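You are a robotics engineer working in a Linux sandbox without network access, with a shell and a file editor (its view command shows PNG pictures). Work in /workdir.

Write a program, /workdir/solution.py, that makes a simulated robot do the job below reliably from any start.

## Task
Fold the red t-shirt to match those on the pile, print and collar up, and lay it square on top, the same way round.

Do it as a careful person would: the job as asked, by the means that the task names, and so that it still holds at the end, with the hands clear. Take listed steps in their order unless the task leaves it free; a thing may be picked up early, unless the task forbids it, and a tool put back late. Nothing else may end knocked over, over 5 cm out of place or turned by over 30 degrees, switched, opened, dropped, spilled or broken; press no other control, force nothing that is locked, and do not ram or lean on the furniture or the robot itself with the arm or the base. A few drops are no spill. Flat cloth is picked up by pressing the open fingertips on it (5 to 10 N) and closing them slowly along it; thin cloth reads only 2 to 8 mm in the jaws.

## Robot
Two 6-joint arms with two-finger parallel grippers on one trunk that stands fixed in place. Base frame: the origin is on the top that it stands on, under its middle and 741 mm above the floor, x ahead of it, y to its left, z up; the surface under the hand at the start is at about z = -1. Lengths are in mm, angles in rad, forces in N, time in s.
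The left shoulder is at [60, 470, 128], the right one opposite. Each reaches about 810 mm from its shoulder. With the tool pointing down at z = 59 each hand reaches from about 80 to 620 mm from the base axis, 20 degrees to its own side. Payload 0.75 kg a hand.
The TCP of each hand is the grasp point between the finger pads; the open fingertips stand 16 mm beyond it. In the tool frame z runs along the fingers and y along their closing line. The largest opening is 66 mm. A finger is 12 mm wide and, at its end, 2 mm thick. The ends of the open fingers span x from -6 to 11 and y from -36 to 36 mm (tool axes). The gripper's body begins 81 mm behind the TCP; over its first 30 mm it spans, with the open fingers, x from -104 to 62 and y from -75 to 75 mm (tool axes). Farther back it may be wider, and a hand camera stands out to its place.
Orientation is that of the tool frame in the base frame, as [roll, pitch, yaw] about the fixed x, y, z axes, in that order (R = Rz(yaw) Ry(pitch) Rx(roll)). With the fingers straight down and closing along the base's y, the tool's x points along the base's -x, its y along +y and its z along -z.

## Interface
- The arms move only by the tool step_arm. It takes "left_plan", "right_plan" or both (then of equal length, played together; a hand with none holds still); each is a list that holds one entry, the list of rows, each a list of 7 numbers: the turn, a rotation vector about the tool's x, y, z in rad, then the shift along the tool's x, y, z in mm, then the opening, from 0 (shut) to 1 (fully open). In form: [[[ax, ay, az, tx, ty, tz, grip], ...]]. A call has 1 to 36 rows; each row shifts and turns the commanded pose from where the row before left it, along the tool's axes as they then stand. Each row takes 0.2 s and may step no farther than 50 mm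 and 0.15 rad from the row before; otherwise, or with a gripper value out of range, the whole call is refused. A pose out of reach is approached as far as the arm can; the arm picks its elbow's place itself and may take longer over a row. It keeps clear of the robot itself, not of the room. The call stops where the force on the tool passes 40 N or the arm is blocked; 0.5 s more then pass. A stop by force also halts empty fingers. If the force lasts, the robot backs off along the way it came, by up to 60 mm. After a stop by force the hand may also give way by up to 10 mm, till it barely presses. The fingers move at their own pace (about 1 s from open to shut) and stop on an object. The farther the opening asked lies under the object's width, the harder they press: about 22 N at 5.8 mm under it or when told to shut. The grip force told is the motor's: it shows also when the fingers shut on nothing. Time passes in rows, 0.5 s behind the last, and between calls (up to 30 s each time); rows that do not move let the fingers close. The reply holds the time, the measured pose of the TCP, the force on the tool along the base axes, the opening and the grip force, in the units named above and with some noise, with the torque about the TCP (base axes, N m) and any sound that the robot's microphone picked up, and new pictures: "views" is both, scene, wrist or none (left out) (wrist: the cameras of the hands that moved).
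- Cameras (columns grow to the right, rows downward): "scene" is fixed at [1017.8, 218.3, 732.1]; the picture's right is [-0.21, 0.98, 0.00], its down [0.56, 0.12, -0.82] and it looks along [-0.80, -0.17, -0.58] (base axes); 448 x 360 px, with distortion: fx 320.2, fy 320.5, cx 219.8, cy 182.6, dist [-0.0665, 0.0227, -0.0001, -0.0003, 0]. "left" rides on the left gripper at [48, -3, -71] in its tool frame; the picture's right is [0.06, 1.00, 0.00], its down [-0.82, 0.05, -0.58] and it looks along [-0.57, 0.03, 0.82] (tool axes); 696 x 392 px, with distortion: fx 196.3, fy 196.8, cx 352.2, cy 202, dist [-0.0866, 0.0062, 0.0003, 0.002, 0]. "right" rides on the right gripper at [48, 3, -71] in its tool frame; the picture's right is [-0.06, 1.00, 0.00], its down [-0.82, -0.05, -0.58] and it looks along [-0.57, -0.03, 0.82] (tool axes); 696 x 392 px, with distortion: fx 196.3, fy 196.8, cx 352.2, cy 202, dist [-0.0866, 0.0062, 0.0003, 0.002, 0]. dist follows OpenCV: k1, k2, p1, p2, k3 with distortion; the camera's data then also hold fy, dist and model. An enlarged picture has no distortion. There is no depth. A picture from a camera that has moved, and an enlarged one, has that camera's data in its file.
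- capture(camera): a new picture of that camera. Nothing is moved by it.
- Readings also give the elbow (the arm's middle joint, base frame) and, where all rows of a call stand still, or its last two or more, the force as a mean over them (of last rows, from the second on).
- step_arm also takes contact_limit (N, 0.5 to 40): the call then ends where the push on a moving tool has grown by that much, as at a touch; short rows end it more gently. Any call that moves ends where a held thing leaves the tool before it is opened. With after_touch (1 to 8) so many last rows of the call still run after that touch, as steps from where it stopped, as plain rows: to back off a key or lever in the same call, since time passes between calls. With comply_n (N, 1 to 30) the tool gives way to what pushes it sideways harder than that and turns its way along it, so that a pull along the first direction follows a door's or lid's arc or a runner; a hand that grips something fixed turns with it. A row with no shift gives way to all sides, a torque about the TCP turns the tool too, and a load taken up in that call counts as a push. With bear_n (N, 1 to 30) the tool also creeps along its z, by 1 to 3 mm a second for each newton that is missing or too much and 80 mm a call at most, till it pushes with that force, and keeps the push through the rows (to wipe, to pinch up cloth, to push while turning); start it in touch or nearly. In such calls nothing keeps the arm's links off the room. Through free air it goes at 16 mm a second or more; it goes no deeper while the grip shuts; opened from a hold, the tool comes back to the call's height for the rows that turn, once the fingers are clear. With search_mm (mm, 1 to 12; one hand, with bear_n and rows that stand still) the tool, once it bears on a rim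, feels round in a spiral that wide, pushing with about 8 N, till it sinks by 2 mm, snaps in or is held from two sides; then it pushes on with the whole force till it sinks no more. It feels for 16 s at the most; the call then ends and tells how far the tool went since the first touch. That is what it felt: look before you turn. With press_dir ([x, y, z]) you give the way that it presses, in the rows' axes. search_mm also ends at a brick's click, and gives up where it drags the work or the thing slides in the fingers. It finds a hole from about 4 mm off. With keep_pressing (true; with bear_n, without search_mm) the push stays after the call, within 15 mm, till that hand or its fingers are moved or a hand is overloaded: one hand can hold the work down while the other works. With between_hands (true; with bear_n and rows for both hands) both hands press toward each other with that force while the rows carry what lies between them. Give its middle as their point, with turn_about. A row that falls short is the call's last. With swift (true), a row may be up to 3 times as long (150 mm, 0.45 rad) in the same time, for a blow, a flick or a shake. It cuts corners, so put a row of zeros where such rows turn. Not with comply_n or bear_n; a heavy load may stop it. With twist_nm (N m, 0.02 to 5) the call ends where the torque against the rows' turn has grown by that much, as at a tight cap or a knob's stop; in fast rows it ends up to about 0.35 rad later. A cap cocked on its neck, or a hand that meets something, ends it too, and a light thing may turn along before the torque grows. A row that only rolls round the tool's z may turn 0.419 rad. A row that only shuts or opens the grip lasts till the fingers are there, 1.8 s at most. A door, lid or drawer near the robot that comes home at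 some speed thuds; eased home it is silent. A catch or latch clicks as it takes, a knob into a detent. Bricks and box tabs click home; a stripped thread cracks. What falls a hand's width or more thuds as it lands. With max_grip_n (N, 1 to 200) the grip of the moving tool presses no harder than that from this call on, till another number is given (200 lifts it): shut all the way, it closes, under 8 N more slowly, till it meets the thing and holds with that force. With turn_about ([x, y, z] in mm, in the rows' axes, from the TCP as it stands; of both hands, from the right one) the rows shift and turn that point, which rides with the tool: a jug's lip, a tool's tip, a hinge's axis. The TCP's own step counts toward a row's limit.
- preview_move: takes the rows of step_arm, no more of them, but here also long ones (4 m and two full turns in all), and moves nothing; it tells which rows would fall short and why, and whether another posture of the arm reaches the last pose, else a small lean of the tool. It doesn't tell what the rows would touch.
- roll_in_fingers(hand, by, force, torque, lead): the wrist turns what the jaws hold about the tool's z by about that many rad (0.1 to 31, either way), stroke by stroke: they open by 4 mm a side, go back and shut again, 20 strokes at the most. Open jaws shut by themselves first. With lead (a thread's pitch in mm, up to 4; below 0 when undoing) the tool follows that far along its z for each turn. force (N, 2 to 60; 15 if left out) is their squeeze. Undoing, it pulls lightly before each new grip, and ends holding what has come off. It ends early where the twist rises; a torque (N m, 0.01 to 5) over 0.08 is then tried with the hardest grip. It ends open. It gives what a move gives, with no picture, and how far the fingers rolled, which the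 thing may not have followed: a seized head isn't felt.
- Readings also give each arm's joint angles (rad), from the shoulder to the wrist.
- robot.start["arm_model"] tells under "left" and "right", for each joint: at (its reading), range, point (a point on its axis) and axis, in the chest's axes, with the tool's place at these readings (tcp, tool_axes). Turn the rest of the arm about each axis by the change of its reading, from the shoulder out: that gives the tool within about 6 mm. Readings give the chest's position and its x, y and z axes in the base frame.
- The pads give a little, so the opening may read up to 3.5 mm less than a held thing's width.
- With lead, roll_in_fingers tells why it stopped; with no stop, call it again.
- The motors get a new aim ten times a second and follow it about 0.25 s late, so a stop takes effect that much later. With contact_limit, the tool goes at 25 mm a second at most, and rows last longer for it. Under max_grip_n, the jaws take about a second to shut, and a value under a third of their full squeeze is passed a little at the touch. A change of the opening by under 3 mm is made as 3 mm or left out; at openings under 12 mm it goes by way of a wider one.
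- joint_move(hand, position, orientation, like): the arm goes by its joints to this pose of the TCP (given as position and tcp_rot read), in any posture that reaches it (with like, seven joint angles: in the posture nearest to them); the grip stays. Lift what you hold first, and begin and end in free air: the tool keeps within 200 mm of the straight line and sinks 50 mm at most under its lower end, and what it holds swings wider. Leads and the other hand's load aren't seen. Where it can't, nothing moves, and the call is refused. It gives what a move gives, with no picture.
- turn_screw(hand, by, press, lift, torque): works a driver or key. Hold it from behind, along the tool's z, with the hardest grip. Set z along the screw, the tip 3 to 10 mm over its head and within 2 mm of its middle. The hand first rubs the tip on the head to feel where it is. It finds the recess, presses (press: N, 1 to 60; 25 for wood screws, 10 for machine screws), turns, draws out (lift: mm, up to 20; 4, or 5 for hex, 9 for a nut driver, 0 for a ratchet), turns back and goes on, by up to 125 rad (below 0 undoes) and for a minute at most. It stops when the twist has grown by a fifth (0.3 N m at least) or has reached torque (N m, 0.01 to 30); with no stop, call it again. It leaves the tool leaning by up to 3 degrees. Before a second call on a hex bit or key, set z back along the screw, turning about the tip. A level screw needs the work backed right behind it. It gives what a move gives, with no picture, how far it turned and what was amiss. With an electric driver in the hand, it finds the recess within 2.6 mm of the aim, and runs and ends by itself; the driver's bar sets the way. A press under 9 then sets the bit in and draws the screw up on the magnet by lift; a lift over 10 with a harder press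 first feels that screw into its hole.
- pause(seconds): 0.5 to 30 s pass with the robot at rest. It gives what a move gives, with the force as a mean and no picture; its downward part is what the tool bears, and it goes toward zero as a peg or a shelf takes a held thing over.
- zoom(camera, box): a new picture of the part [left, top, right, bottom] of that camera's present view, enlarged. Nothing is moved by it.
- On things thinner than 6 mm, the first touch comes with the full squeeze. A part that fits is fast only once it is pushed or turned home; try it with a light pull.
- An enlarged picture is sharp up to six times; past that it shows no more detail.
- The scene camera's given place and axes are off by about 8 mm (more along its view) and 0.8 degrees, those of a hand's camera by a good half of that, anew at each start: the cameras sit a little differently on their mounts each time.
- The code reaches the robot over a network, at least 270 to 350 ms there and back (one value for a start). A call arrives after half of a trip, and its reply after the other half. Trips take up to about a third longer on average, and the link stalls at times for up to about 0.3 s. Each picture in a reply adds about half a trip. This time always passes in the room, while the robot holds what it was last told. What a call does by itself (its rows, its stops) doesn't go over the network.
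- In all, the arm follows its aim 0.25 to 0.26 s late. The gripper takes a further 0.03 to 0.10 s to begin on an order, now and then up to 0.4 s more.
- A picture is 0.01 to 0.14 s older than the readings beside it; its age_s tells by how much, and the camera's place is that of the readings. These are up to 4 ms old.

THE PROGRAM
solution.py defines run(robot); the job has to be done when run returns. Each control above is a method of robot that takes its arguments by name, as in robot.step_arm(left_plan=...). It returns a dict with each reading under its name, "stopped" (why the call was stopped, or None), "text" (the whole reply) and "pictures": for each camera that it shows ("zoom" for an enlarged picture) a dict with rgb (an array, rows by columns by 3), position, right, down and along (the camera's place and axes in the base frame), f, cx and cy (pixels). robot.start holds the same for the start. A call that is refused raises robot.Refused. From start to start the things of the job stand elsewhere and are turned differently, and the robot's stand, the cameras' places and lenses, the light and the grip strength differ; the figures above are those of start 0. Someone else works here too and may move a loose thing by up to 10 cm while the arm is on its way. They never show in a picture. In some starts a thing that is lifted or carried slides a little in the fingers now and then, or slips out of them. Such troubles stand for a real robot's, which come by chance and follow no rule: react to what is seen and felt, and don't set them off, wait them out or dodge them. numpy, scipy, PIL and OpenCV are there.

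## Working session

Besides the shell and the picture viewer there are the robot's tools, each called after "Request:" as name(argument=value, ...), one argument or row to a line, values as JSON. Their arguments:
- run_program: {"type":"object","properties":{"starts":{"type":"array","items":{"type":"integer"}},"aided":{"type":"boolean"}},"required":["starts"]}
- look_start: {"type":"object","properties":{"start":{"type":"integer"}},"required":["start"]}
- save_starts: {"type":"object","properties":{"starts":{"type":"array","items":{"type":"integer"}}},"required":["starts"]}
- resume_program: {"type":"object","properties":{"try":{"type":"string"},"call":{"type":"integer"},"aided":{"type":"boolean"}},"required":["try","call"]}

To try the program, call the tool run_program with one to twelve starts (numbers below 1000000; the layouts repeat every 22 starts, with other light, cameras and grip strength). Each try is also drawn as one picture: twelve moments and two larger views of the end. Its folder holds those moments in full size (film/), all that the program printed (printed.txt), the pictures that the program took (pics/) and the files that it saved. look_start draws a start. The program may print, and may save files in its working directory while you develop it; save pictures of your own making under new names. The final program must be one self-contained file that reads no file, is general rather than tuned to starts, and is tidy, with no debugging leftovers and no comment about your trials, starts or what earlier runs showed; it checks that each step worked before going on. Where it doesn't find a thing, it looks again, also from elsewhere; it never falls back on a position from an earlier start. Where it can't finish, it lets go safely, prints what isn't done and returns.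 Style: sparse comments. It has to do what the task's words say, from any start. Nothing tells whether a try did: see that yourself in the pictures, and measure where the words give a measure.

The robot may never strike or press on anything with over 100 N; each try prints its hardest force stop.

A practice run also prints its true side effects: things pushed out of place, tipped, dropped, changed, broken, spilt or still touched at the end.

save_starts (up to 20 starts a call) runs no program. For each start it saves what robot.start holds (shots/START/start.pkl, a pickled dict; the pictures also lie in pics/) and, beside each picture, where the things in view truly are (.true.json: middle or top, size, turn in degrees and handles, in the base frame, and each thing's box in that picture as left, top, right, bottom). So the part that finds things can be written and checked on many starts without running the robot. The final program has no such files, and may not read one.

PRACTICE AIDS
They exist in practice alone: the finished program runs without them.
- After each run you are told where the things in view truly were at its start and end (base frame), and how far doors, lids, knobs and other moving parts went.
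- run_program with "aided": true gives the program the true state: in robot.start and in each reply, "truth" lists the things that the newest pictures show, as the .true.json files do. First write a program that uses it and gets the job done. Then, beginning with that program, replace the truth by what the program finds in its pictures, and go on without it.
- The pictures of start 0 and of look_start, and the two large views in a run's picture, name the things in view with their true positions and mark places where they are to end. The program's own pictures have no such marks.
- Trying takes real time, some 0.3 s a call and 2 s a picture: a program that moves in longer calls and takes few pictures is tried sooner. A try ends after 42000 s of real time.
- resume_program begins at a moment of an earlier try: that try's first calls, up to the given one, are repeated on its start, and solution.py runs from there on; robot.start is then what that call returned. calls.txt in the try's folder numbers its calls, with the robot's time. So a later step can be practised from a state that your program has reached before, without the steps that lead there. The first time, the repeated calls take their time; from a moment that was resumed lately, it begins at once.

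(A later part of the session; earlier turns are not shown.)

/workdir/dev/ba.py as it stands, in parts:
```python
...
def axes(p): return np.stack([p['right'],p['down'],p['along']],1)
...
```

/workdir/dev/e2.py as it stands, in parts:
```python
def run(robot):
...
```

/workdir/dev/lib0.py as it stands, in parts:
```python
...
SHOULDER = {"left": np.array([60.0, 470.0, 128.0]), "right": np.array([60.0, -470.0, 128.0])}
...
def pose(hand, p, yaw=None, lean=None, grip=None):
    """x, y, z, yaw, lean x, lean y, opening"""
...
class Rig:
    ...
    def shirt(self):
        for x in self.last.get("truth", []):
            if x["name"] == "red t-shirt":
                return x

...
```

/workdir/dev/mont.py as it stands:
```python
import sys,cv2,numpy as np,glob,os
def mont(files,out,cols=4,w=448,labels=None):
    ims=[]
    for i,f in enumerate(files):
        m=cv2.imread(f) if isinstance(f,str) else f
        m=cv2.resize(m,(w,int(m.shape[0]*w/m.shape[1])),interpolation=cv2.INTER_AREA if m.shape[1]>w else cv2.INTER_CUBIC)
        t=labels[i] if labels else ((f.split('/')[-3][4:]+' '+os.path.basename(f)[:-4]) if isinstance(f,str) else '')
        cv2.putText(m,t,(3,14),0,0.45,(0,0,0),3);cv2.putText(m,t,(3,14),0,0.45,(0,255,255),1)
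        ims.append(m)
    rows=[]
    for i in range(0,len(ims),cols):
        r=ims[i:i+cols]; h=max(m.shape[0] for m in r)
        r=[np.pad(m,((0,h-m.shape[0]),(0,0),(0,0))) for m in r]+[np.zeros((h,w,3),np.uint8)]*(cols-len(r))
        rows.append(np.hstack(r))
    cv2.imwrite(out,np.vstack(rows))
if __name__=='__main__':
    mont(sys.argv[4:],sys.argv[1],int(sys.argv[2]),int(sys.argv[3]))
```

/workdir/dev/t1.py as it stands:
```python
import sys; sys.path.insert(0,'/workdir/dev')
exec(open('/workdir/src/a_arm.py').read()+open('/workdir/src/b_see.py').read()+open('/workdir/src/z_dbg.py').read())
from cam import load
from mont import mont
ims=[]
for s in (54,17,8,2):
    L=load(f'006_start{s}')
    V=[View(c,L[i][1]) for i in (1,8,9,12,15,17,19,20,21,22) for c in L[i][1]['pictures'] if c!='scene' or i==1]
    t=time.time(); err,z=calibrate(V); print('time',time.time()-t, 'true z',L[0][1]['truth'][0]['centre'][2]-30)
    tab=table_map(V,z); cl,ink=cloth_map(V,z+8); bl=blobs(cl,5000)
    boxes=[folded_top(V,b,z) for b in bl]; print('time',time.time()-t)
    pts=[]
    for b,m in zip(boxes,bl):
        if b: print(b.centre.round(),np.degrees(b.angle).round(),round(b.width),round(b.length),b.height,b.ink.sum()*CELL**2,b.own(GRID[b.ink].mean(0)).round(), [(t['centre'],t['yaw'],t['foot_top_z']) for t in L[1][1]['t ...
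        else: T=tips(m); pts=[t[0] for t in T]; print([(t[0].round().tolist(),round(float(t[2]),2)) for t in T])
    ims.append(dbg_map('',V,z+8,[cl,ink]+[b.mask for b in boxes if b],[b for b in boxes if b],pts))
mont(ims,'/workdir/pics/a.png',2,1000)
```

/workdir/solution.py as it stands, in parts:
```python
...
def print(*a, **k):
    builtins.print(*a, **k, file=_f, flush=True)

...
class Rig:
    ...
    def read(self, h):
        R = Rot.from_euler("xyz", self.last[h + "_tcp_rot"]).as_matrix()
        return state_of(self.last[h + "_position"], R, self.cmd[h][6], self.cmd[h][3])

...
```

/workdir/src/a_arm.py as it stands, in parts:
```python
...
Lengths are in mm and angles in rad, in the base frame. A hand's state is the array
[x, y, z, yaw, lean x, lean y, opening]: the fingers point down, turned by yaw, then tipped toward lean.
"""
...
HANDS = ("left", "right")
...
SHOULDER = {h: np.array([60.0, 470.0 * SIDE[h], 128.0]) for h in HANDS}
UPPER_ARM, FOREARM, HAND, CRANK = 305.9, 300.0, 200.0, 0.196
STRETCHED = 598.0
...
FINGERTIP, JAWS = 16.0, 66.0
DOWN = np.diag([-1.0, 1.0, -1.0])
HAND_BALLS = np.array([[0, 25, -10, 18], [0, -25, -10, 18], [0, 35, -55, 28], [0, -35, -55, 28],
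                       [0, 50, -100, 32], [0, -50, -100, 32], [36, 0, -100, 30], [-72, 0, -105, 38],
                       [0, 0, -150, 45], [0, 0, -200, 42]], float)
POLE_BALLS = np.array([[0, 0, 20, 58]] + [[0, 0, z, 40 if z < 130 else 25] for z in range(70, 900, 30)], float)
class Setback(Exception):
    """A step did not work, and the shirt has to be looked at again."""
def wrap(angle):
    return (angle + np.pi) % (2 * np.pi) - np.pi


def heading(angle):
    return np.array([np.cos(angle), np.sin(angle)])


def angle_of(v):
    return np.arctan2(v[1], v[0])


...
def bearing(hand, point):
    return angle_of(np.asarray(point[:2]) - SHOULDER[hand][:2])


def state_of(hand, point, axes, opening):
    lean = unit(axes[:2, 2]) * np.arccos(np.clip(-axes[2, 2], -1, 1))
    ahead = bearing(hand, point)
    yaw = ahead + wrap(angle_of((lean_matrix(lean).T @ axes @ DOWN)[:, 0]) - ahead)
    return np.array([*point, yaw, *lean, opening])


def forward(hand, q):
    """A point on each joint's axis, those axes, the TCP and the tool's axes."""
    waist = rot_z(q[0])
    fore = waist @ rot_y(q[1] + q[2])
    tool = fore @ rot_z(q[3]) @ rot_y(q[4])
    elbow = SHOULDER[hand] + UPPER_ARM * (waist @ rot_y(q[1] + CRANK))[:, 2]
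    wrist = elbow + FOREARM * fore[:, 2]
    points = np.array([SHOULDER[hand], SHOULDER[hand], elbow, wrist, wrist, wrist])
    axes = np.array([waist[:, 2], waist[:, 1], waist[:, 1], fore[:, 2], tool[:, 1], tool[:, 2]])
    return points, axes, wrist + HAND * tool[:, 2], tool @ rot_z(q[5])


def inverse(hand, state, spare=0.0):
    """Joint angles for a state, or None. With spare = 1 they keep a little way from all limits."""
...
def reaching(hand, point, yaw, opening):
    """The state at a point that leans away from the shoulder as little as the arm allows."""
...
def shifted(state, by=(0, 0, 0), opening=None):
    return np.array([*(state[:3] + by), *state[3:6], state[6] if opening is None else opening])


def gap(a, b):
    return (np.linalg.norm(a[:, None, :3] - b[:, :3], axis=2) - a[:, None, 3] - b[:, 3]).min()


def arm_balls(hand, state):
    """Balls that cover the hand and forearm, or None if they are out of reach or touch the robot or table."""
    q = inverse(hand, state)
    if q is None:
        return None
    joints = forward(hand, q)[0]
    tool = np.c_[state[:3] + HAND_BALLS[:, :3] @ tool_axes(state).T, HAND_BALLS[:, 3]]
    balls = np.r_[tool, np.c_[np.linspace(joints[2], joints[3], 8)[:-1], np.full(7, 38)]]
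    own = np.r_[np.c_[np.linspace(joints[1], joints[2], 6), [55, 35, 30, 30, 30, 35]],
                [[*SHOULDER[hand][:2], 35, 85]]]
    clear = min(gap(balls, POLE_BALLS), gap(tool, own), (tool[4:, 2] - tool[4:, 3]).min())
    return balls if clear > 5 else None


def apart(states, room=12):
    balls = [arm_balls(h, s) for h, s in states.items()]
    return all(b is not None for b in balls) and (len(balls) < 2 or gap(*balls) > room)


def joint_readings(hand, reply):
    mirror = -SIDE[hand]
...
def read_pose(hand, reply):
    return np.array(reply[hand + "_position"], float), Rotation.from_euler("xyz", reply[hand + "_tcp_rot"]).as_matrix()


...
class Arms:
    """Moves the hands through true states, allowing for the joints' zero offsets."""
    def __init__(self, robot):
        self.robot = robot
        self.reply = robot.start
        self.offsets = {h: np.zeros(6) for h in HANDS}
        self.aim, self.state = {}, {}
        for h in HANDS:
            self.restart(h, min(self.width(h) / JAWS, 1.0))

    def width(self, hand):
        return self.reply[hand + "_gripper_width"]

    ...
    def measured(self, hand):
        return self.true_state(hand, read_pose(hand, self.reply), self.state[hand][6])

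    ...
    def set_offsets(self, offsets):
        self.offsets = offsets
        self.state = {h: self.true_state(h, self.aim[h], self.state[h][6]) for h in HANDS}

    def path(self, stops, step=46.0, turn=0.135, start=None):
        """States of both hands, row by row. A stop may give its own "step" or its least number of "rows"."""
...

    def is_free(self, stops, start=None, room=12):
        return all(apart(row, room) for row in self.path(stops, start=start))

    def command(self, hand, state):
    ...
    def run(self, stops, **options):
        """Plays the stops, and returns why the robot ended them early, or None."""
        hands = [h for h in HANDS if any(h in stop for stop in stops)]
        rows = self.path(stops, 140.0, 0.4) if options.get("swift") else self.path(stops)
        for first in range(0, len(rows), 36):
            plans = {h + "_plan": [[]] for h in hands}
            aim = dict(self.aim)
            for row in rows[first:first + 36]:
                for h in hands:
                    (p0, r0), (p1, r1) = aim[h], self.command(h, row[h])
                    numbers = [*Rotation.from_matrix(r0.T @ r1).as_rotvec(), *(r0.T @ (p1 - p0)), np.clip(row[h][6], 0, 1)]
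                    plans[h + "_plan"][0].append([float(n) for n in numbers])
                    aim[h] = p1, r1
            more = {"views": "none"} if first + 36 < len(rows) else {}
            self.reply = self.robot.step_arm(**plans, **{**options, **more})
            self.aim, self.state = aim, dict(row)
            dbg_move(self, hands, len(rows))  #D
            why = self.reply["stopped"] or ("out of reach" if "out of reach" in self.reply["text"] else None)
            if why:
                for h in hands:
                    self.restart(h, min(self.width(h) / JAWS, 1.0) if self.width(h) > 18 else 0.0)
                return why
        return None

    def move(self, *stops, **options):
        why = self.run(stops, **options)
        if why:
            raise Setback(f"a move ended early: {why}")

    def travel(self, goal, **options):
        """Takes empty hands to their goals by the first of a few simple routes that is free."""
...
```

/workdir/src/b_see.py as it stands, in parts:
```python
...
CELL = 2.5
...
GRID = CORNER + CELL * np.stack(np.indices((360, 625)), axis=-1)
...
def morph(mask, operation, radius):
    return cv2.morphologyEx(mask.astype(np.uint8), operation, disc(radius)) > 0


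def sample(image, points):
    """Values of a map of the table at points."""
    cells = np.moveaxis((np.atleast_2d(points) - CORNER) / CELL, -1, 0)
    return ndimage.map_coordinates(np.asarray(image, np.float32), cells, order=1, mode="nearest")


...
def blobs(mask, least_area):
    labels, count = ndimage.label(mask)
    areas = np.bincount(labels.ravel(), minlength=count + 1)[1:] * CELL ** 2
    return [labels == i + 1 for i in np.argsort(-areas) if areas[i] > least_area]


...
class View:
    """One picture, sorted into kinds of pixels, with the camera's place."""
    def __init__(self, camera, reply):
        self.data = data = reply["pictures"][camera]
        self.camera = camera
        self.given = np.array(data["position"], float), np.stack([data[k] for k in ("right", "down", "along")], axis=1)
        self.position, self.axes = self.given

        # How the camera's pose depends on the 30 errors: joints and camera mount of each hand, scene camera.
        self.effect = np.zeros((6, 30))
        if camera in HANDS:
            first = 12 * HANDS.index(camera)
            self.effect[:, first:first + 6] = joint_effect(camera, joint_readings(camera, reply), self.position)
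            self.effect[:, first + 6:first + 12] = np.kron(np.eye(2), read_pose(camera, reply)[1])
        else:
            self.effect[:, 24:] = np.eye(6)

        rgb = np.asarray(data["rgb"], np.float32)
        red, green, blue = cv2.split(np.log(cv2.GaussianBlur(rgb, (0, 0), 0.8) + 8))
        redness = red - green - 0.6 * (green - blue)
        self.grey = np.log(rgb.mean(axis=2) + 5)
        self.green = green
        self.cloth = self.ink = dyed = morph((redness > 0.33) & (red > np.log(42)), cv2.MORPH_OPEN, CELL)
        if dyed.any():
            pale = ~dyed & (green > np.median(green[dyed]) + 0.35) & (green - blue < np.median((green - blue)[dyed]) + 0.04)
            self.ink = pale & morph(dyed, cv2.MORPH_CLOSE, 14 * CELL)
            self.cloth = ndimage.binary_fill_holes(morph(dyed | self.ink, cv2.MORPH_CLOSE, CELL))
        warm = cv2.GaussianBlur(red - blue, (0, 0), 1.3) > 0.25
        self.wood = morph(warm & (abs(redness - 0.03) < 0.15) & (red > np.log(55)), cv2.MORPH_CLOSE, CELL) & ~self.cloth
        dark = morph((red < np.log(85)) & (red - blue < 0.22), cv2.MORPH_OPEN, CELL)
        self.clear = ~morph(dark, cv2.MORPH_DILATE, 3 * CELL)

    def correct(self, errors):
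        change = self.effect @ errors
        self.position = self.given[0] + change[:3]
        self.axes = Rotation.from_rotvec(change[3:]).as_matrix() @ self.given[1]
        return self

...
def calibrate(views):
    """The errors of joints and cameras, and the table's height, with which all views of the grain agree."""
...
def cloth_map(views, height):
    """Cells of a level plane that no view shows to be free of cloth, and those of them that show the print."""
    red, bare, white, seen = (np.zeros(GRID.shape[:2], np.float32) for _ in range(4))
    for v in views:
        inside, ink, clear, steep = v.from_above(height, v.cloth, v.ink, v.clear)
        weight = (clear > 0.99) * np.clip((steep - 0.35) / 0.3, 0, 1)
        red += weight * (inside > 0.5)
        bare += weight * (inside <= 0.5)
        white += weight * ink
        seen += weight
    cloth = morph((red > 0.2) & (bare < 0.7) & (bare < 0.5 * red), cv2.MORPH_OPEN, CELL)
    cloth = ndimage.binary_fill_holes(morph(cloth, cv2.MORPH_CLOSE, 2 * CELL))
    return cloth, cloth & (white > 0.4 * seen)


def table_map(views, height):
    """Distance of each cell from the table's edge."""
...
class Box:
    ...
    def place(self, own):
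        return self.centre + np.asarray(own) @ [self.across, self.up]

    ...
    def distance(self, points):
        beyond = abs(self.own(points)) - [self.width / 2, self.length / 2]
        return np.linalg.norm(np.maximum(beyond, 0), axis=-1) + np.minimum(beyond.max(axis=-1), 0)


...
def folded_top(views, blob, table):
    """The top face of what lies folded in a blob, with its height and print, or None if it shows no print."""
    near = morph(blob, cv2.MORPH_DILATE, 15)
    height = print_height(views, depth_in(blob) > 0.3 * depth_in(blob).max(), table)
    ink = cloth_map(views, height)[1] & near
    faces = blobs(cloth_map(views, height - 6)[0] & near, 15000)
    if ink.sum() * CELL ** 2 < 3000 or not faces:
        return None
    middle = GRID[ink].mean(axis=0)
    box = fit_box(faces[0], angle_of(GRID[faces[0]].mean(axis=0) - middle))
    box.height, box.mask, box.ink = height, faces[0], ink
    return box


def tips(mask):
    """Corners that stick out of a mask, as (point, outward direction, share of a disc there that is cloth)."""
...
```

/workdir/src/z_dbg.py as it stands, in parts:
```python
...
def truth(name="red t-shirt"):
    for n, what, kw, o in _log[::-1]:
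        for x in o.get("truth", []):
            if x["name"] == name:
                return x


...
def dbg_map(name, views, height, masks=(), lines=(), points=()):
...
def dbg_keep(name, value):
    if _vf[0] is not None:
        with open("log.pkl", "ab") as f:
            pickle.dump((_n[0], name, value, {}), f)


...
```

View /workdir/pics/a.png

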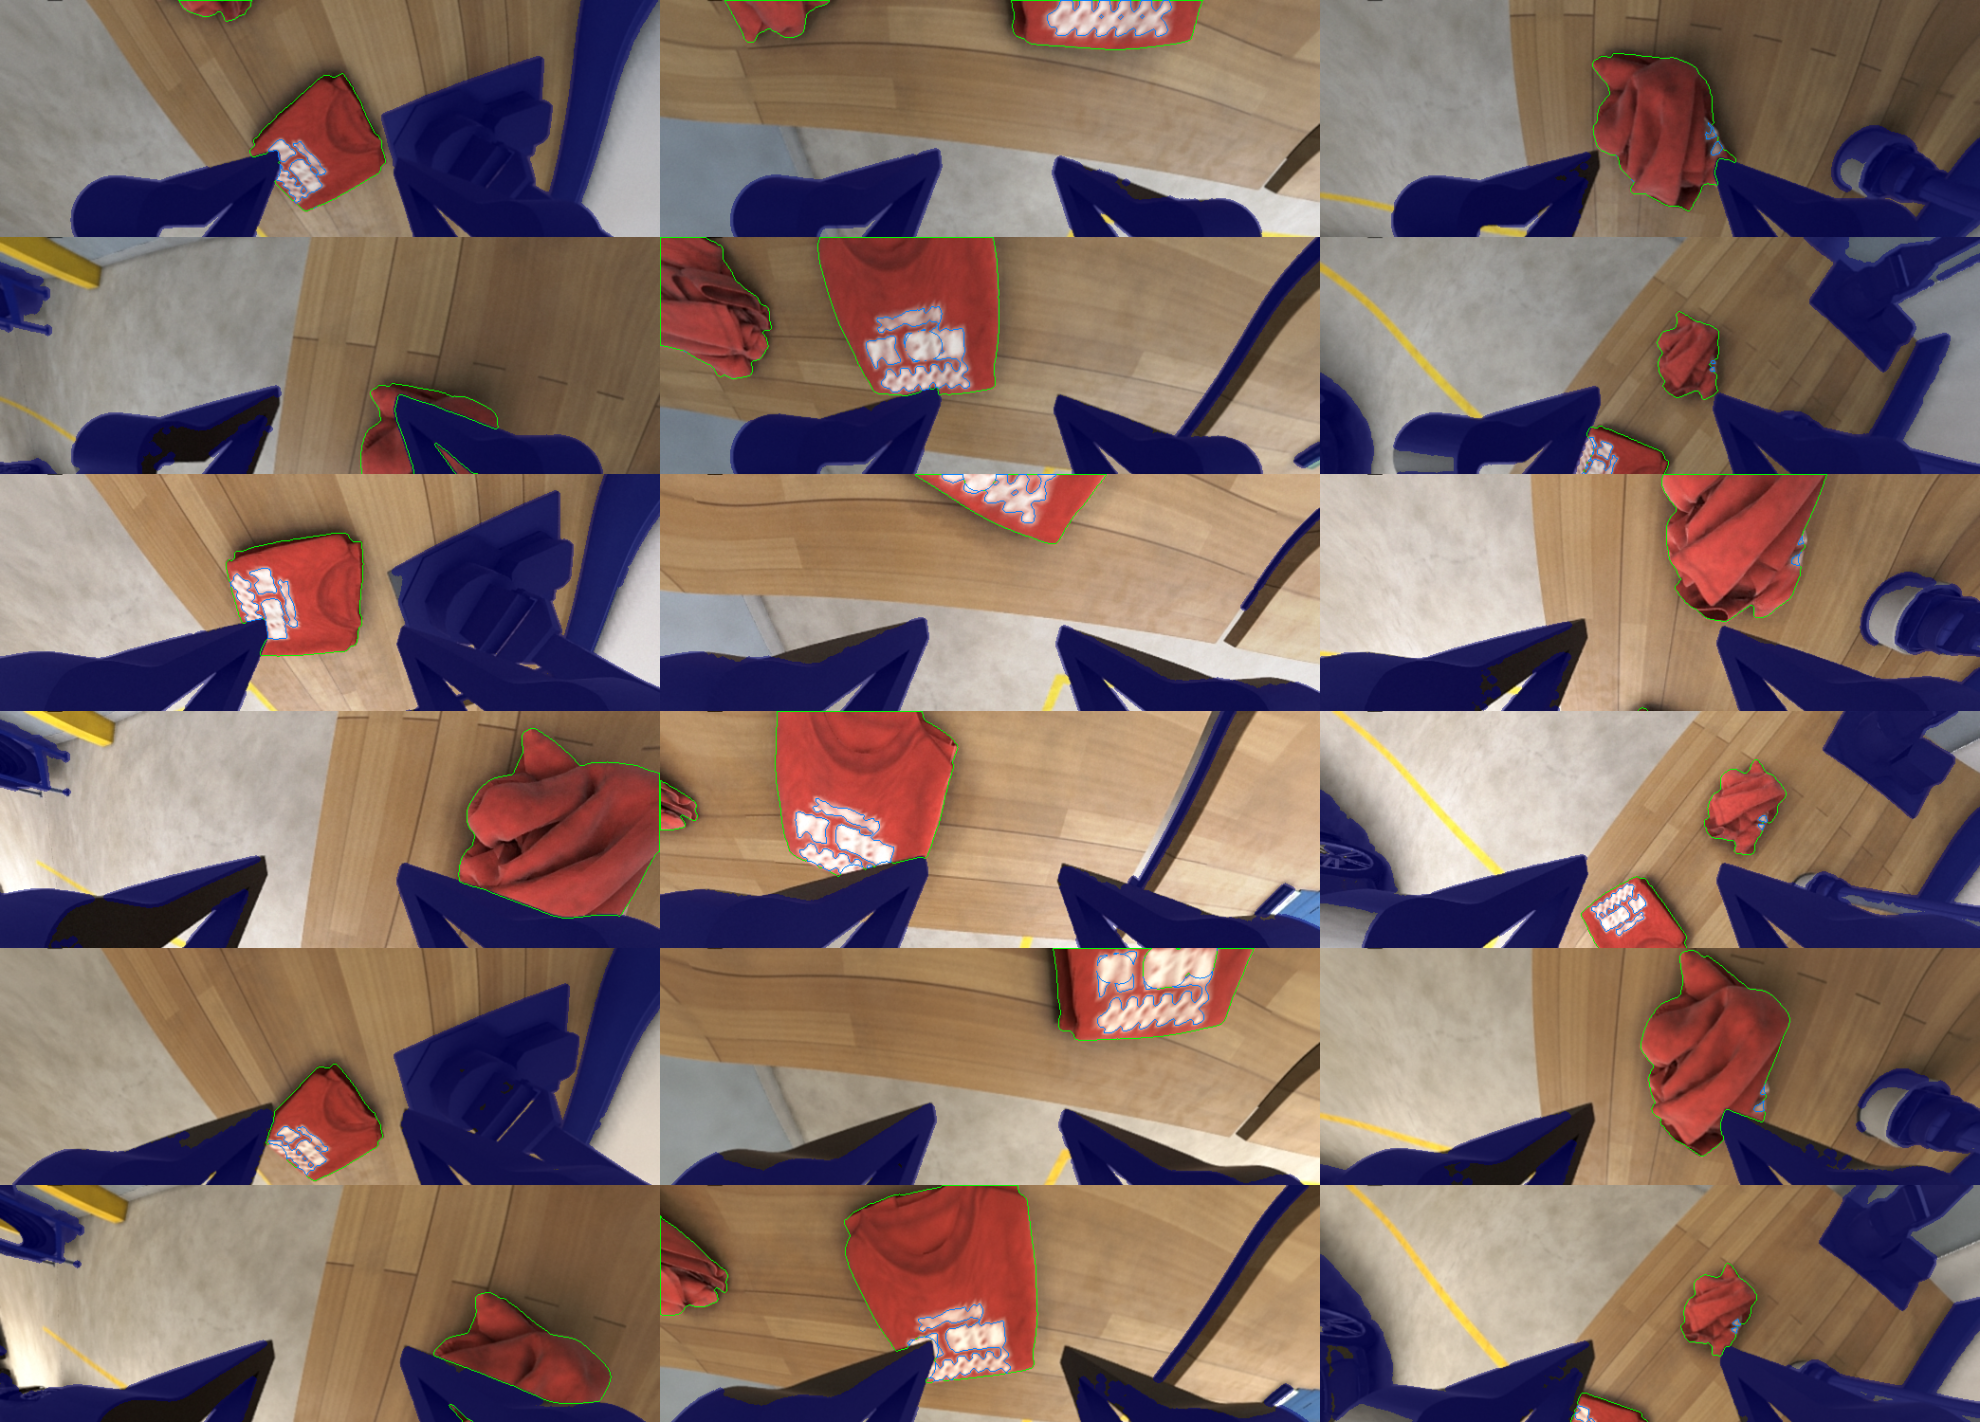

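```bash
cd /workdir; python3 - <<'E'
s=open('src/b_see.py').read()
s=s.replace('''            self.ink = pale & morph(dyed, cv2.MORPH_CLOSE, 14 * CELL)
''','''            patches = ndimage.label(pale)[0].ravel()
            enclosed = np.bincount(patches, morph(dyed, cv2.MORPH_CLOSE, 14 * CELL).ravel()) > 0.3 * np.bincount(patches)
            self.ink = pale & enclosed[patches].reshape(pale.shape)
''')
s=s.replace('''        dark = morph((red < np.log(85)) & (red - blue < 0.22), cv2.MORPH_OPEN, CELL)
''','''        dark = morph((red < np.log(85)) & (red - blue < 0.22), cv2.MORPH_OPEN, CELL)
        dark |= morph((red < np.log(62)) & ~dyed, cv2.MORPH_OPEN, 3 * CELL)
''')
open('src/b_see.py','w').write(s)

s=open('src/a_arm.py').read()
s=s.replace('''[x, y, z, yaw, lean x, lean y, opening]: the fingers point down, turned by yaw, then tipped toward lean.''','''[x, y, z, yaw, lean x, lean y, opening] of its fingertips: they point down, turned by yaw, then tipped toward lean.''')
s=s.replace("305.9, 300.0, 200.0, 0.196","305.9, 300.0, 216.0, 0.196")
s=s.replace('''HAND_BALLS = np.array([[0, 25, -10, 18], [0, -25, -10, 18], [0, 35, -55, 28], [0, -35, -55, 28],
                       [0, 50, -100, 32], [0, -50, -100, 32], [36, 0, -100, 30], [-72, 0, -105, 38],
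                       [0, 0, -150, 45], [0, 0, -200, 42]], float)''','''HAND_BALLS = np.array([[0, 25, -26, 16], [0, -25, -26, 16], [0, 35, -71, 28], [0, -35, -71, 28],
                       [0, 50, -116, 32], [0, -50, -116, 32], [36, 0, -116, 30], [-72, 0, -121, 38],
                       [0, 0, -166, 45], [0, 0, -216, 42]], float)''')
s=s.replace("those axes, the TCP and the tool's axes","those axes, the fingertips and the tool's axes")
s=s.replace('''def arm_balls(hand, state):
    """Balls that cover the hand and forearm, or None if they are out of reach or touch the robot or table."""''','''def arm_balls(hand, state, obstacles):
    """Balls that cover the hand and forearm, or None if they are out of reach or touch something."""''')
s=s.replace("gap(balls, POLE_BALLS)","gap(balls, obstacles)")
s=s.replace('''def apart(states, room=12):
    balls = [arm_balls(h, s) for h, s in states.items()]
    return all(b is not None for b in balls) and (len(balls) < 2 or gap(*balls) > room)


''','')
s=s.replace('''    return np.array(reply[hand + "_position"], float), Rotation.from_euler("xyz", reply[hand + "_tcp_rot"]).as_matrix()
''','''    axes = Rotation.from_euler("xyz", reply[hand + "_tcp_rot"]).as_matrix()
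    return reply[hand + "_position"] + FINGERTIP * axes[:, 2], axes
''')
s=s.replace('''        self.aim, self.state = {}, {}
''','''        self.obstacles = POLE_BALLS
        self.aim, self.state = {}, {}
''')
s=s.replace('''    def is_free(self, stops, start=None, room=12):
        return all(apart(row, room) for row in self.path(stops, start=start))
''','''    def fits(self, states):
        balls = [arm_balls(h, states[h], self.obstacles) for h in HANDS if h in states]
        return all(b is not None for b in balls) and (len(balls) < 2 or gap(*balls) > 12)

    def is_free(self, stops, start=None):
        return all(self.fits(stop) for stop in stops) and all(self.fits(row) for row in self.path(stops, start=start))
''')
s=s.replace('''                    numbers = [*Rotation.from_matrix(r0.T @ r1).as_rotvec(), *(r0.T @ (p1 - p0)), np.clip(row[h][6], 0, 1)]
''','''                    shift = r0.T @ (p1 - p0 - FINGERTIP * (r1 - r0)[:, 2])
                    numbers = [*Rotation.from_matrix(r0.T @ r1).as_rotvec(), *shift, np.clip(row[h][6], 0, 1)]
''')
open('src/a_arm.py','w').write(s)
E
cat > dev/build.py <<'E'
import sys,re,glob
"""python3 dev/build.py [final | experiment file]"""
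arg=sys.argv[1] if len(sys.argv)>1 else None
parts=[open(f).read().rstrip('\n')+'\n' for f in sorted(glob.glob('/workdir/src/[a-y]_*.py'))]
src='\n\n'.join(parts)
if arg=='final':
    src=''.join(l for l in src.splitlines(True) if not l.rstrip().endswith('#D'))
else:
    if arg: src+='\n\n'+open(arg).read()
    src+=open('/workdir/src/z_dbg.py').read()
compile(src,'solution.py','exec')
open('/workdir/solution.py','w').write(src)
print(len(src.splitlines()),'lines')
E
cat > dev/env.py <<'E'
import sys,glob,pickle
sys.path.insert(0,'/workdir/dev')
for f in sorted(glob.glob('/workdir/src/*.py')):
    exec(compile(open(f).read(),f,'exec'))
from mont import mont
def load(run):
    L=[]
    with open(f'/workdir/runs/{run}/log.pkl','rb') as f:
        while True:
            try: L.append(pickle.load(f))
            except EOFError: break
    return L
def rgb(o):
    for p in o.get('pictures',{}).values():
        if 'jpg' in p: p['rgb']=cv2.imdecode(p.pop('jpg'),1)[...,::-1].copy()
    return o
E
python3 dev/t1.py | grep -v calib
```

```text
time 3.7131474018096924 true z 0.0
time 7.554020404815674
[312. 381.] -169.0 203 227 37.3826435141915 9775.0 [ -3. -58.] [([311.0, 380.0, 31.0], 103.0, [20.0, 41.0])]
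[([438.0, -70.0], 0.28), ([240.0, 70.0], 0.31), ([440.0, 20.0], 0.35), ([320.0, 118.0], 0.35), ([290.0, -52.0], 0.41)]
time 3.6835081577301025 true z -2.0
time 6.831907272338867
[335. 331.] 157.0 202 221 33.2664695968961 10000.0 [ -4. -58.] [([337.0, 330.0, 29.0], 67.0, [19.0, 39.0])]
[([182.0, -5.0], 0.3), ([288.0, -210.0], 0.31), ([302.0, 12.0], 0.34), ([182.0, -125.0], 0.37), ([350.0, -125.0], 0.39)]
time 3.716294765472412 true z -6.0
time 6.892381191253662
[370. 362.] 154.0 206 223 34.05231586300661 9987.5 [  1. -57.] [([367.0, 366.0, 25.0], 66.0, [15.0, 36.0])]
[([335.0, -108.0], 0.29), ([145.0, 38.0], 0.29), ([350.0, -25.0], 0.35), ([242.0, 95.0], 0.36), ([320.0, 40.0], 0.41), ([192.0, -75.0], 0.41)]
time 4.08903431892395 true z 0.0
time 7.351450204849243
[372. 447.] -167.0 206 226 37.36502294129841 9906.25 [  1. -59.] [([367.0, 448.0, 31.0], 106.0, [21.0, 41.0])]
[([205.0, 60.0], 0.28), ([338.0, -135.0], 0.3), ([328.0, 88.0], 0.33), ([382.0, -58.0], 0.38), ([220.0, -68.0], 0.4)]
```

View /workdir/pics/a.png

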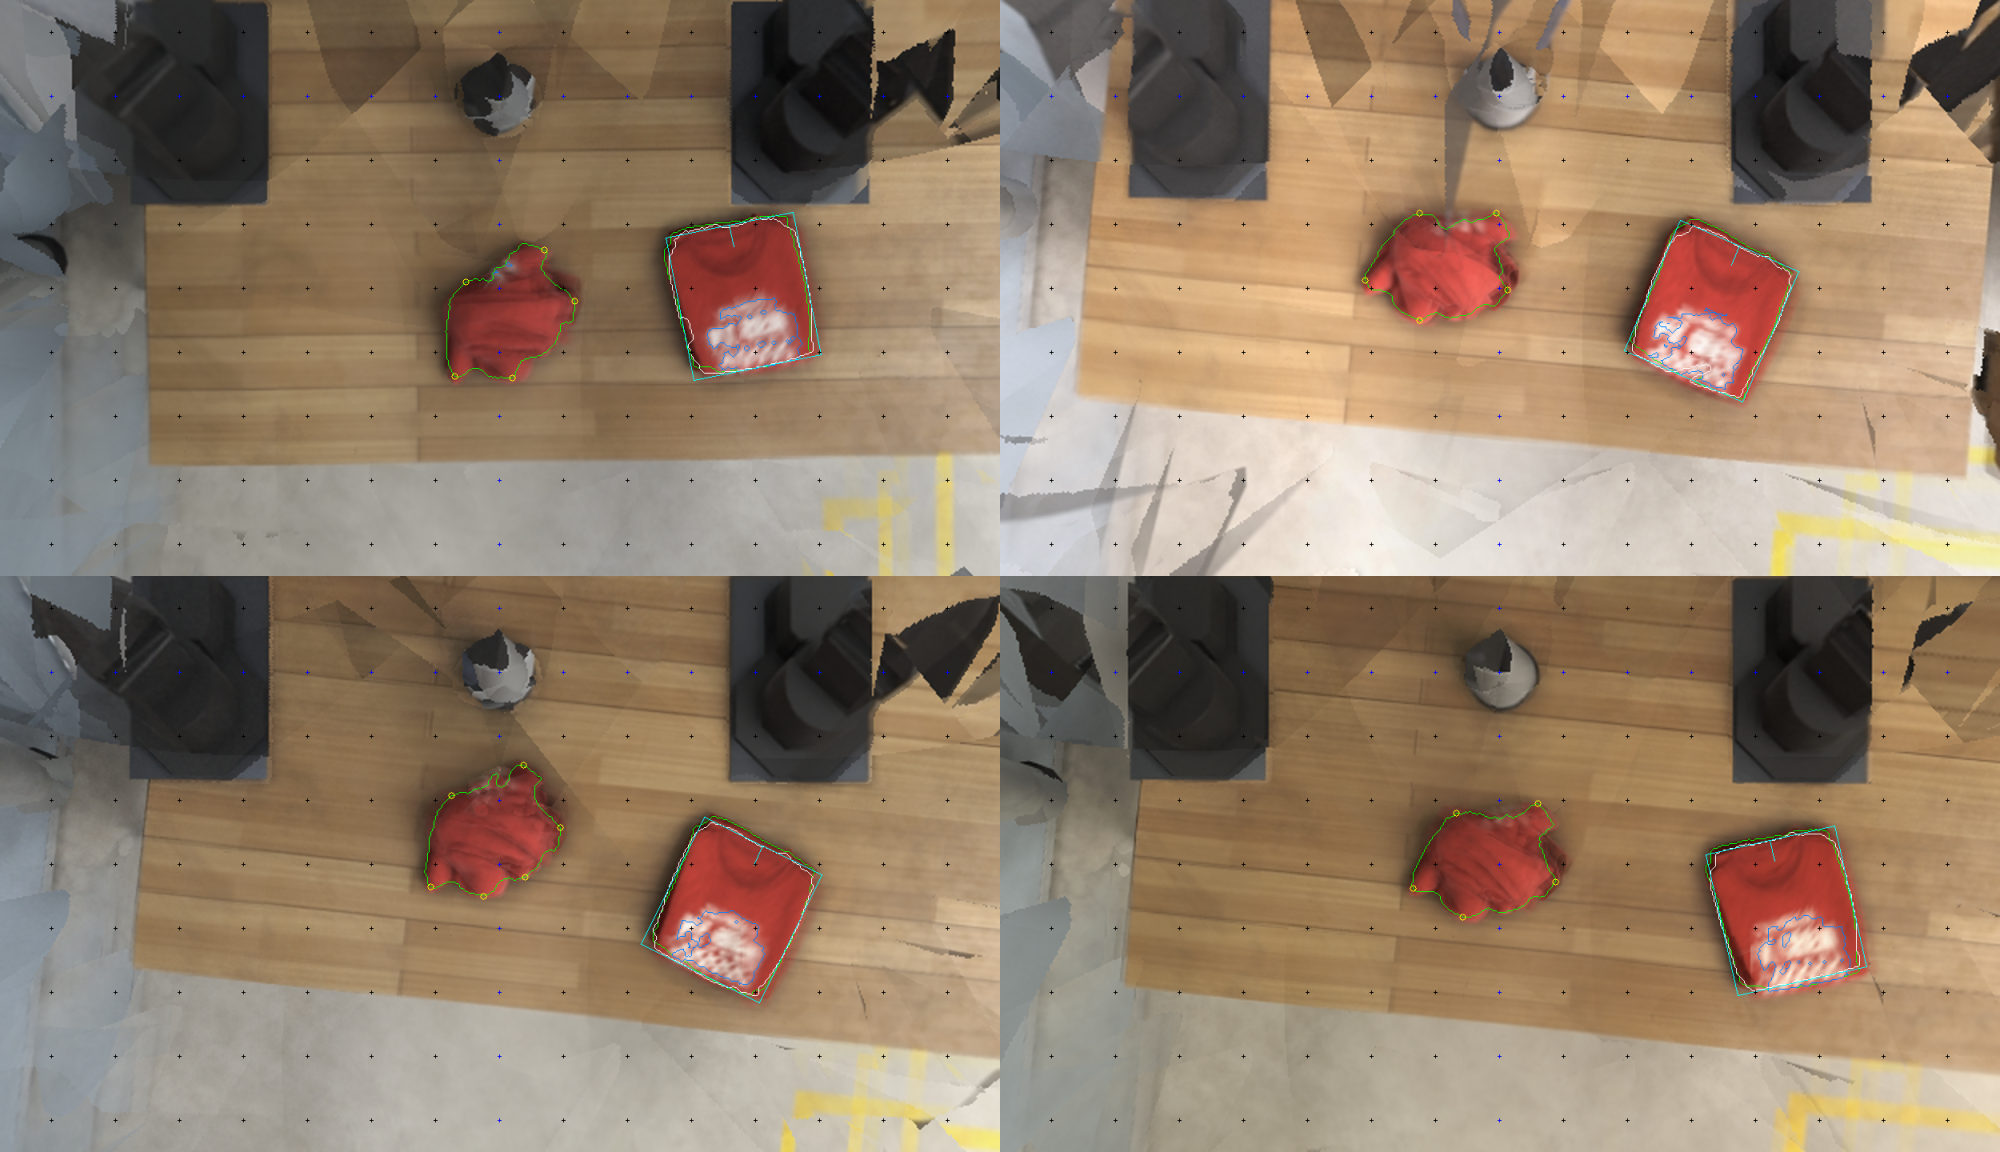

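```bash
cd /workdir; python3 - <<'E'
s=open('src/b_see.py').read()
s=s.replace('''and those of them that show the print."""''','''and how much print each shows."""''')
s=s.replace("    return cloth, cloth & (white > 0.4 * seen)\n","    return cloth, white / (seen + 1e-6)\n")
s=s.replace("ink = cloth_map(views, height)[1] & near","ink = (cloth_map(views, height)[1] > 0.4) & near")
open('src/b_see.py','w').write(s)
E
cat > src/c_work.py <<'E'
# ---------------------------------------------------------------- looking and handling

# Poses of the left hand as x, y, z, yaw and lean; the right hand mirrors them.
SURVEY = [(250, 440, 270, 0, 0), (250, 300, 280, -0.7, 0), (350, 200, 400, 0, 0.6), (330, 150, 190, 0, 0),
          (330, 150, 190, 1.6, 0), (330, 400, 190, 1.6, 0), (250, 300, 280, 1.05, 0), (490, 320, 190, 0, 0)]
OVERVIEW = [(420, 280, 280, 0, 0), (210, 280, 290, 0, 0), (300, 200, 410, 2.1, 0.6)]
HOVER = 125.0


class Grip:
    """A place to pinch, the direction in which the fingers should close, and by how much that may be missed."""

    def __init__(self, point, closing, leeway, opening=0.85):
        self.point, self.closing, self.leeway, self.opening = point, closing, leeway, opening


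class Bench:
    """The arms, and what they know of the table, the pile and the shirt."""

    def __init__(self, robot):
        self.robot, self.arms = robot, Arms(robot)
        self.errors, self.level = np.zeros(30), -4.0
        self.pile = self.mask = None
        self.yaws = {}

    def pictures(self):
        return [View(c, self.arms.reply).correct(self.errors) for c in self.arms.reply["pictures"]]

    def tour(self, poses):
        views = []
        for x, y, z, yaw, lean in poses:
            points = {h: [x, y * SIDE[h], z] for h in HANDS}
            self.arms.travel({h: np.array([*p, yaw * SIDE[h], *lean * heading(bearing(h, p)), 1]) for h, p in points.items()},
                             views="both" if (x, y, z, yaw, lean) == poses[-1] else "wrist")
            views += self.pictures()
        return views

    def survey(self):
        views = self.tour(SURVEY + OVERVIEW)
        self.errors, self.level = calibrate(views)
        self.arms.set_offsets({"left": self.errors[:6], "right": self.errors[12:18]})
        self.table = table_map(views, self.level)
        dbg_keep("calibration", (self.errors, self.level, self.table.astype(np.float16)))  #D
        self.interpret(views[-7:])

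    def look(self):
        self.interpret(self.tour(OVERVIEW))

    def interpret(self, views):
        self.views = views
        cloth, self.ink = cloth_map(views, self.level + 6)
        for blob in blobs(cloth, 30000):
            top = folded_top(views, blob, self.level) if blob.sum() * CELL ** 2 < 90000 else None
            if top and top.height > self.level + 25:
                self.set_pile(top)
        if self.pile is None:
            raise Setback("no pile in view")
        rest = blobs(morph(cloth & (self.pile.distance(GRID) > 12), cv2.MORPH_OPEN, 8), 12000)
        if not rest:
            raise Setback("no shirt in view")
        self.mask = rest[0]
        dbg("look", _n[0], "area", self.mask.sum() * CELL ** 2, "pile", self.pile.centre.round(), np.degrees(self.pile.angle).round(), round(self.pile.width), round(self.pile.length), round(self.pile.height - self.level))  #D
        dbg_map("look", views, self.level + 6, [self.mask], [self.pile], [t[0] for t in tips(self.mask)])  #D

    def set_pile(self, pile):
        self.pile = pile
        steps = np.linspace(-0.45, 0.45, 6)
        spots = pile.place(np.array(list(itertools.product(steps * pile.width, steps * pile.length))))
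        self.arms.obstacles = np.r_[POLE_BALLS, [[*p, pile.height - 30, 28] for p in spots]]

    def room(self, points):
        """How far points lie from the table's edge, the pile and the robot."""
        bases = [np.linalg.norm(points - SHOULDER[h][:2], axis=-1) - 95 for h in HANDS]
        return np.min([sample(self.table, points), self.pile.distance(points) - 20,
                       np.linalg.norm(points, axis=-1) - 60, *bases], axis=0)

    def pinches(self, hand, grip):
        """States that set both fingertips down at a grip, each with a cost."""
        ahead = bearing(hand, grip.point)
        for turn in np.radians(np.arange(0, 360, 15)):
            skew = abs(wrap(2 * turn)) / 2
            yaw = ahead + wrap(grip.closing + np.pi / 2 + turn - ahead)
            for lean in np.arange(0, 0.85, 0.05) if skew <= grip.leeway else ():
                state = np.array([*grip.point, self.level, yaw, *lean * np.sign(np.cos(yaw - ahead)) * heading(yaw), grip.opening])
                if inverse(hand, shifted(state, (0, 0, 22)), 1) is not None and self.arms.fits({hand: state}):
                    yield 0.6 * skew / max(grip.leeway, 0.1) + 2 * lean, state
                    break

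    def holding(self, points, yaws=None, **pace):
        """A stop for shut hands, with heights above the table."""
        yaws = yaws or self.yaws
        return {h: reaching(h, np.add(p, (0, 0, self.level)), yaws[h], 0) for h, p in points.items()} | pace

    def plan(self, grips, turns, route):
        """The cheapest pinch from which the hands can turn by turns and follow route(yaws): (cost, states), or None."""
        options = []
        for combination in itertools.product(*(list(self.pinches(h, g)) for h, g in grips.items())):
            states = {h: state for h, (_, state) in zip(grips, combination)}
            twist = sum(max(abs(s[3] + turns[h] + 0.8 * SIDE[h]) - 2.4, 0) for h, s in states.items())
            options.append((sum(cost for cost, _ in combination) + twist, states))
        idle = {h: self.aside(h) for h in HANDS if h not in grips}
        for cost, states in [o for o in sorted(options, key=lambda o: o[0]) if self.arms.fits(idle | o[1])][:25]:
            try:
                stops = [self.over(states, 60)] + route({h: s[3] + turns[h] for h, s in states.items()})
                if self.arms.is_free([self.over(states, HOVER)], idle | states) and self.arms.is_free(stops, idle | states):
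                    return cost, states
            except Setback:
                pass
        return None

    @staticmethod
    def aside(hand):
        return reaching(hand, [260, 480 * SIDE[hand], 290], 0, 1)

    @staticmethod
    def over(states, height, opening=None):
        return {h: reaching(h, s[:3] + (0, 0, height), s[3], s[6] if opening is None else opening) for h, s in states.items()}

    def pinch(self, states, turns):
        arms = self.arms
        arms.travel({h: self.aside(h) for h in HANDS} | self.over(states, HOVER), views="wrist")
        dbg_map("hover", self.pictures(), self.level + 6, [self.mask], [s[:2] + np.outer([-1, 1], 33 * s[6] * heading(s[3] + np.pi / 2)) for s in states.values()])  #D
        arms.move({h: shifted(s, (0, 0, 22)) for h, s in states.items()})
        down = {h: shifted(s, (*(arms.state[h] - arms.measured(h))[:2].clip(-8, 8) * 0.7, -7)) for h, s in states.items()}
        arms.move(down | {"step": 12}, down, {h: shifted(s, opening=0) for h, s in down.items()})
        self.yaws = {h: s[3] + turns[h] for h, s in states.items()}
        self.check_hold()
        return self.over(states, 60, 0)

    def check_hold(self):
        for h in self.yaws:
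            if self.arms.width(h) < 0.6:
                raise Setback(f"the {h} hand holds no cloth")

    def carry(self, *stops, **options):
        self.arms.move(*stops, **options)
        self.check_hold()

    def let_go(self):
        states = {h: shifted(self.arms.state[h], opening=0.6) for h in self.yaws}
        self.yaws = {}
        self.arms.move(states, self.over(states, HOVER))
E
cat > dev/e3.py <<'E'
def line(x, y, z, span, tilt=0.0):
    return {h: (x, y + SIDE[h] * span / 2 * np.cos(tilt), z + SIDE[h] * span / 2 * np.sin(tilt)) for h in HANDS}


def lane(b, half):
    xs = np.arange(180, 480, 20.0)
    def clear(y):
        pts = np.array([[x, y + s * half] for x in xs for s in (-1, -0.5, 0, 0.5, 1)])
        return min(b.pile.distance(pts).min() - 35, 0) * 5 - abs(y) * 0.3
    y = max(np.arange(-320, 321, 10.0), key=clear)
    far = max(x for x in np.arange(300, 531, 10.0) if x == 300 or sample(b.table, [[x, y - half * .8], [x, y + half * .8]]).min() > 45)
    return y, far


def choose(b):
    T = tips(b.mask)
    ink = sum(cloth_map(b.views, b.level + z)[1] for z in (10, 25, 40)) * morph(b.mask, cv2.MORPH_DILATE, 10)
    near = cv2.GaussianBlur(ink, (0, 0), 45 / CELL); near /= near.max() + 1e-6
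    P = []
    for l, r in itertools.permutations(T, 2):
        d = np.linalg.norm(l[0] - r[0])
        sc = d - 300 * (l[2] + r[2]) - 150 * sample(near, [l[0], r[0]]).sum() + 20 * (l[0] - r[0])[1] / d
        if (l[0] - r[0])[1] > -0.2 * d: P.append((sc, l, r))
    P.sort(key=lambda p: -p[0])
    for sc, l, r in P[:4]: dbg("pair", round(sc), l[0], r[0], round(l[2], 2), round(r[2], 2), sample(near, [l[0], r[0]]).round(2))
    return [dict(zip(HANDS, p[1:])) for p in P]


def experiment(robot):
    b = Bench(robot); a = b.arms
    b.survey()
    print("level", round(b.level, 1), truth()["centre"][2] - 30, truth()["own_corners"])
    y, far = lane(b, 260)
    for pair in choose(b):
        grips = {h: Grip(t[0] - 20 * t[1], angle_of(t[1]) + np.pi / 2, 0.8, 0.9) for h, t in pair.items()}
        turns = {h: wrap(SIDE[h] * np.pi / 2 - angle_of(t[1])) for h, t in pair.items()}
        span = np.linalg.norm(grips["left"].point - grips["right"].point)
        route = lambda yaws: [b.holding(line(320, y, 300, span + 60), yaws), b.holding(line(300, y, 470, 400), yaws)]
        plan = b.plan(grips, turns, route)
        if plan: break
    dbg("plan", plan, y, far)
    up = b.pinch(plan[1], turns)
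    b.carry(up, *route(b.yaws), views="scene")
    why = a.run([b.holding(line(300, y, 470, 540))], contact_limit=8, views="both")
    span = np.linalg.norm((a.measured("left") - a.measured("right"))[:3])
    print("stretch", why, round(span), a.reply["left_force"], a.reply["right_force"], a.width("left"), a.width("right"))
    span = max(span - 15, 450)
    def report(tag):
        t = truth(); print(tag, a.reply["t"], "hem z", [c[2] for c in t["own_corners"][:2]], "neck", t["neck"], a.width("left"), a.width("right"))
    report("taut")
    H = lambda x, z, tilt=0: b.holding(line(x, y, z, span, tilt))
    b.carry(H(300, 520), H(300, 400), H(300, 520), H(300, 400), H(300, 520), H(300, 400), H(300, 520), swift=True, views="both")
    report("updown")
    b.carry(H(400, 500), H(400, 500), H(280, 500), H(160, 500), H(160, 500), H(280, 500), H(400, 500), H(400, 500), H(300, 500), swift=True, views="both")
    report("foreaft")
    b.carry(H(330, 380, -1.0), views="both")
    report("tilt")
    b.carry(H(300, 500), views="both")
    report("level")
    b.carry(H(130, 480), H(130, 390), H(190, 290), H(far - 20, 45), H(far, 15))
    b.let_go()
    b.look()
    print(truth()["lies_open"], truth()["own_corners"])
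E
cat > dev/fake.py <<'E'
"""A stand-in robot: follows rows exactly, checks their limits, replays pictures of nothing."""
class Fake:
    class Refused(Exception): pass
    def __init__(self, start):
        self.start = start; self.t = 0; self.o = dict(start)
        self.pose = {h: (np.array(start[h + "_position"], float), Rotation.from_euler("xyz", start[h + "_tcp_rot"]).as_matrix()) for h in HANDS}
    def step_arm(self, **kw):
        o = dict(self.o, stopped=None, text="", pictures={})
        k = 3 if kw.get("swift") else 1
        for h in HANDS:
            if h + "_plan" not in kw: continue
            p, R = self.pose[h]
            for r in kw[h + "_plan"][0]:
                assert np.linalg.norm(r[:3]) <= .15 * k and np.linalg.norm(r[3:6]) <= 50 * k, r
                p = p + R @ r[3:6]; R = R @ Rotation.from_rotvec(r[:3]).as_matrix()
                q = inverse(h, state_of(h, p + 16 * R[:, 2], R, 0))
                if q is None: print("OUT OF REACH", h, p.round())
                else: m = -SIDE[h]; o[h + "_joint angles"] = list(np.insert(q * [m, 1, 1, m, 1, m], 2, 0))
            self.pose[h] = p, R; n = len(kw[h + "_plan"][0])
            o[h + "_position"] = list(p); o[h + "_tcp_rot"] = list(Rotation.from_matrix(R).as_euler("xyz")); o[h + "_gripper_width"] = max(3, r[6] * 66)
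        self.t += n * .2 + .85; o["t"] = round(self.t, 1); self.o = o
        return o
E
cat > dev/t3.py <<'E'
exec(open('/workdir/dev/env.py').read()); exec(open('/workdir/dev/fake.py').read()); exec(open('/workdir/dev/e3.py').read())
import cam
for s in (54,17,8,2):
    L=cam.load(f'006_start{s}')
    V=[View(c,L[i][1]) for i in (1,8,9,12,15,17,19,20,21,10,22,24) for c in L[i][1]['pictures'] if c!='scene' or i==24]
    tour=Bench.__dict__.get('_tour') or Bench.tour; Bench._tour=tour
    Bench.tour=lambda self,poses:(self._tour(poses),V if len(poses)>3 else V[-7:])[1]
    _log.append((0,0,0,L[24][1]))
    if s!=54: dbg_move=lambda *a:None
    t=time.time(); experiment(Fake(L[0][1])); print(time.time()-t)
E
python3 dev/t3.py 2>&1 | cut -c1-220
```

```text
[0] tour<<lambda> t=2.5 real=1 rows=8   | l [250 440 270] e[0 0 0] F[0 0 0] w66.0 | r [ 250 -440  270] e[0 0 0] F[0 0 0] w66.0
[0] tour<<lambda> t=4.5 real=1 rows=6   | l [250 300 280] e[0 0 0] F[0 0 0] w66.0 | r [ 250 -300  280] e[0 0 0] F[0 0 0] w66.0
[0] tour<<lambda> t=6.8 real=1 rows=7   | l [350 200 400] e[0 0 0] F[0 0 0] w66.0 | r [ 350 -200  400] e[0 0 0] F[0 0 0] w66.0
[0] tour<<lambda> t=8.6 real=1 rows=5   | l [330 150 190] e[0 0 0] F[0 0 0] w66.0 | r [ 330 -150  190] e[0 0 0] F[0 0 0] w66.0
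[0] tour<<lambda> t=11.8 real=1 rows=12   | l [330 150 190] e[0 0 0] F[0 0 0] w66.0 | r [ 330 -150  190] e[0 0 0] F[0 0 0] w66.0
[0] tour<<lambda> t=13.9 real=1 rows=6   | l [330 400 190] e[0 0 0] F[0 0 0] w66.0 | r [ 330 -400  190] e[0 0 0] F[0 0 0] w66.0
[0] tour<<lambda> t=15.8 real=1 rows=5   | l [250 300 280] e[0 0 0] F[0 0 0] w66.0 | r [ 250 -300  280] e[0 0 0] F[0 0 0] w66.0
[0] tour<<lambda> t=18.2 real=1 rows=8   | l [490 320 190] e[0 0 0] F[0 0 0] w66.0 | r [ 490 -320  190] e[0 0 0] F[0 0 0] w66.0
[0] tour<<lambda> t=19.6 real=1 rows=3   | l [420 280 280] e[0 0 0] F[0 0 0] w66.0 | r [ 420 -280  280] e[0 0 0] F[0 0 0] w66.0
[0] tour<<lambda> t=21.5 real=1 rows=5   | l [210 280 290] e[0 0 0] F[0 0 0] w66.0 | r [ 210 -280  290] e[0 0 0] F[0 0 0] w66.0
[0] tour<<lambda> t=25.8 real=1 rows=17   | l [300 200 410] e[0 0 0] F[0 0 0] w66.0 | r [ 300 -200  410] e[0 0 0] F[0 0 0] w66.0
calibration 3111 [0.8 1.6 3.3] 0.4
calibration 3386 [0.7 1.3 2.3] 0.3
calibration 3313 [0.7 1.3 2.3] -0.2
Traceback (most recent call last):
  File "/workdir/dev/t3.py", line 10, in <module>
    t=time.time(); experiment(Fake(L[0][1])); print(time.time()-t)
                   ~~~~~~~~~~^^^^^^^^^^^^^^^
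  File "<string>", line 31, in experiment
  File "/workdir/src/c_work.py", line 44, in survey
    self.interpret(views[-7:])
    ~~~~~~~~~~~~~~^^^^^^^^^^^^
  File "/workdir/src/c_work.py", line 57, in interpret
    raise Setback("no pile in view")
Setback: no pile in view
```

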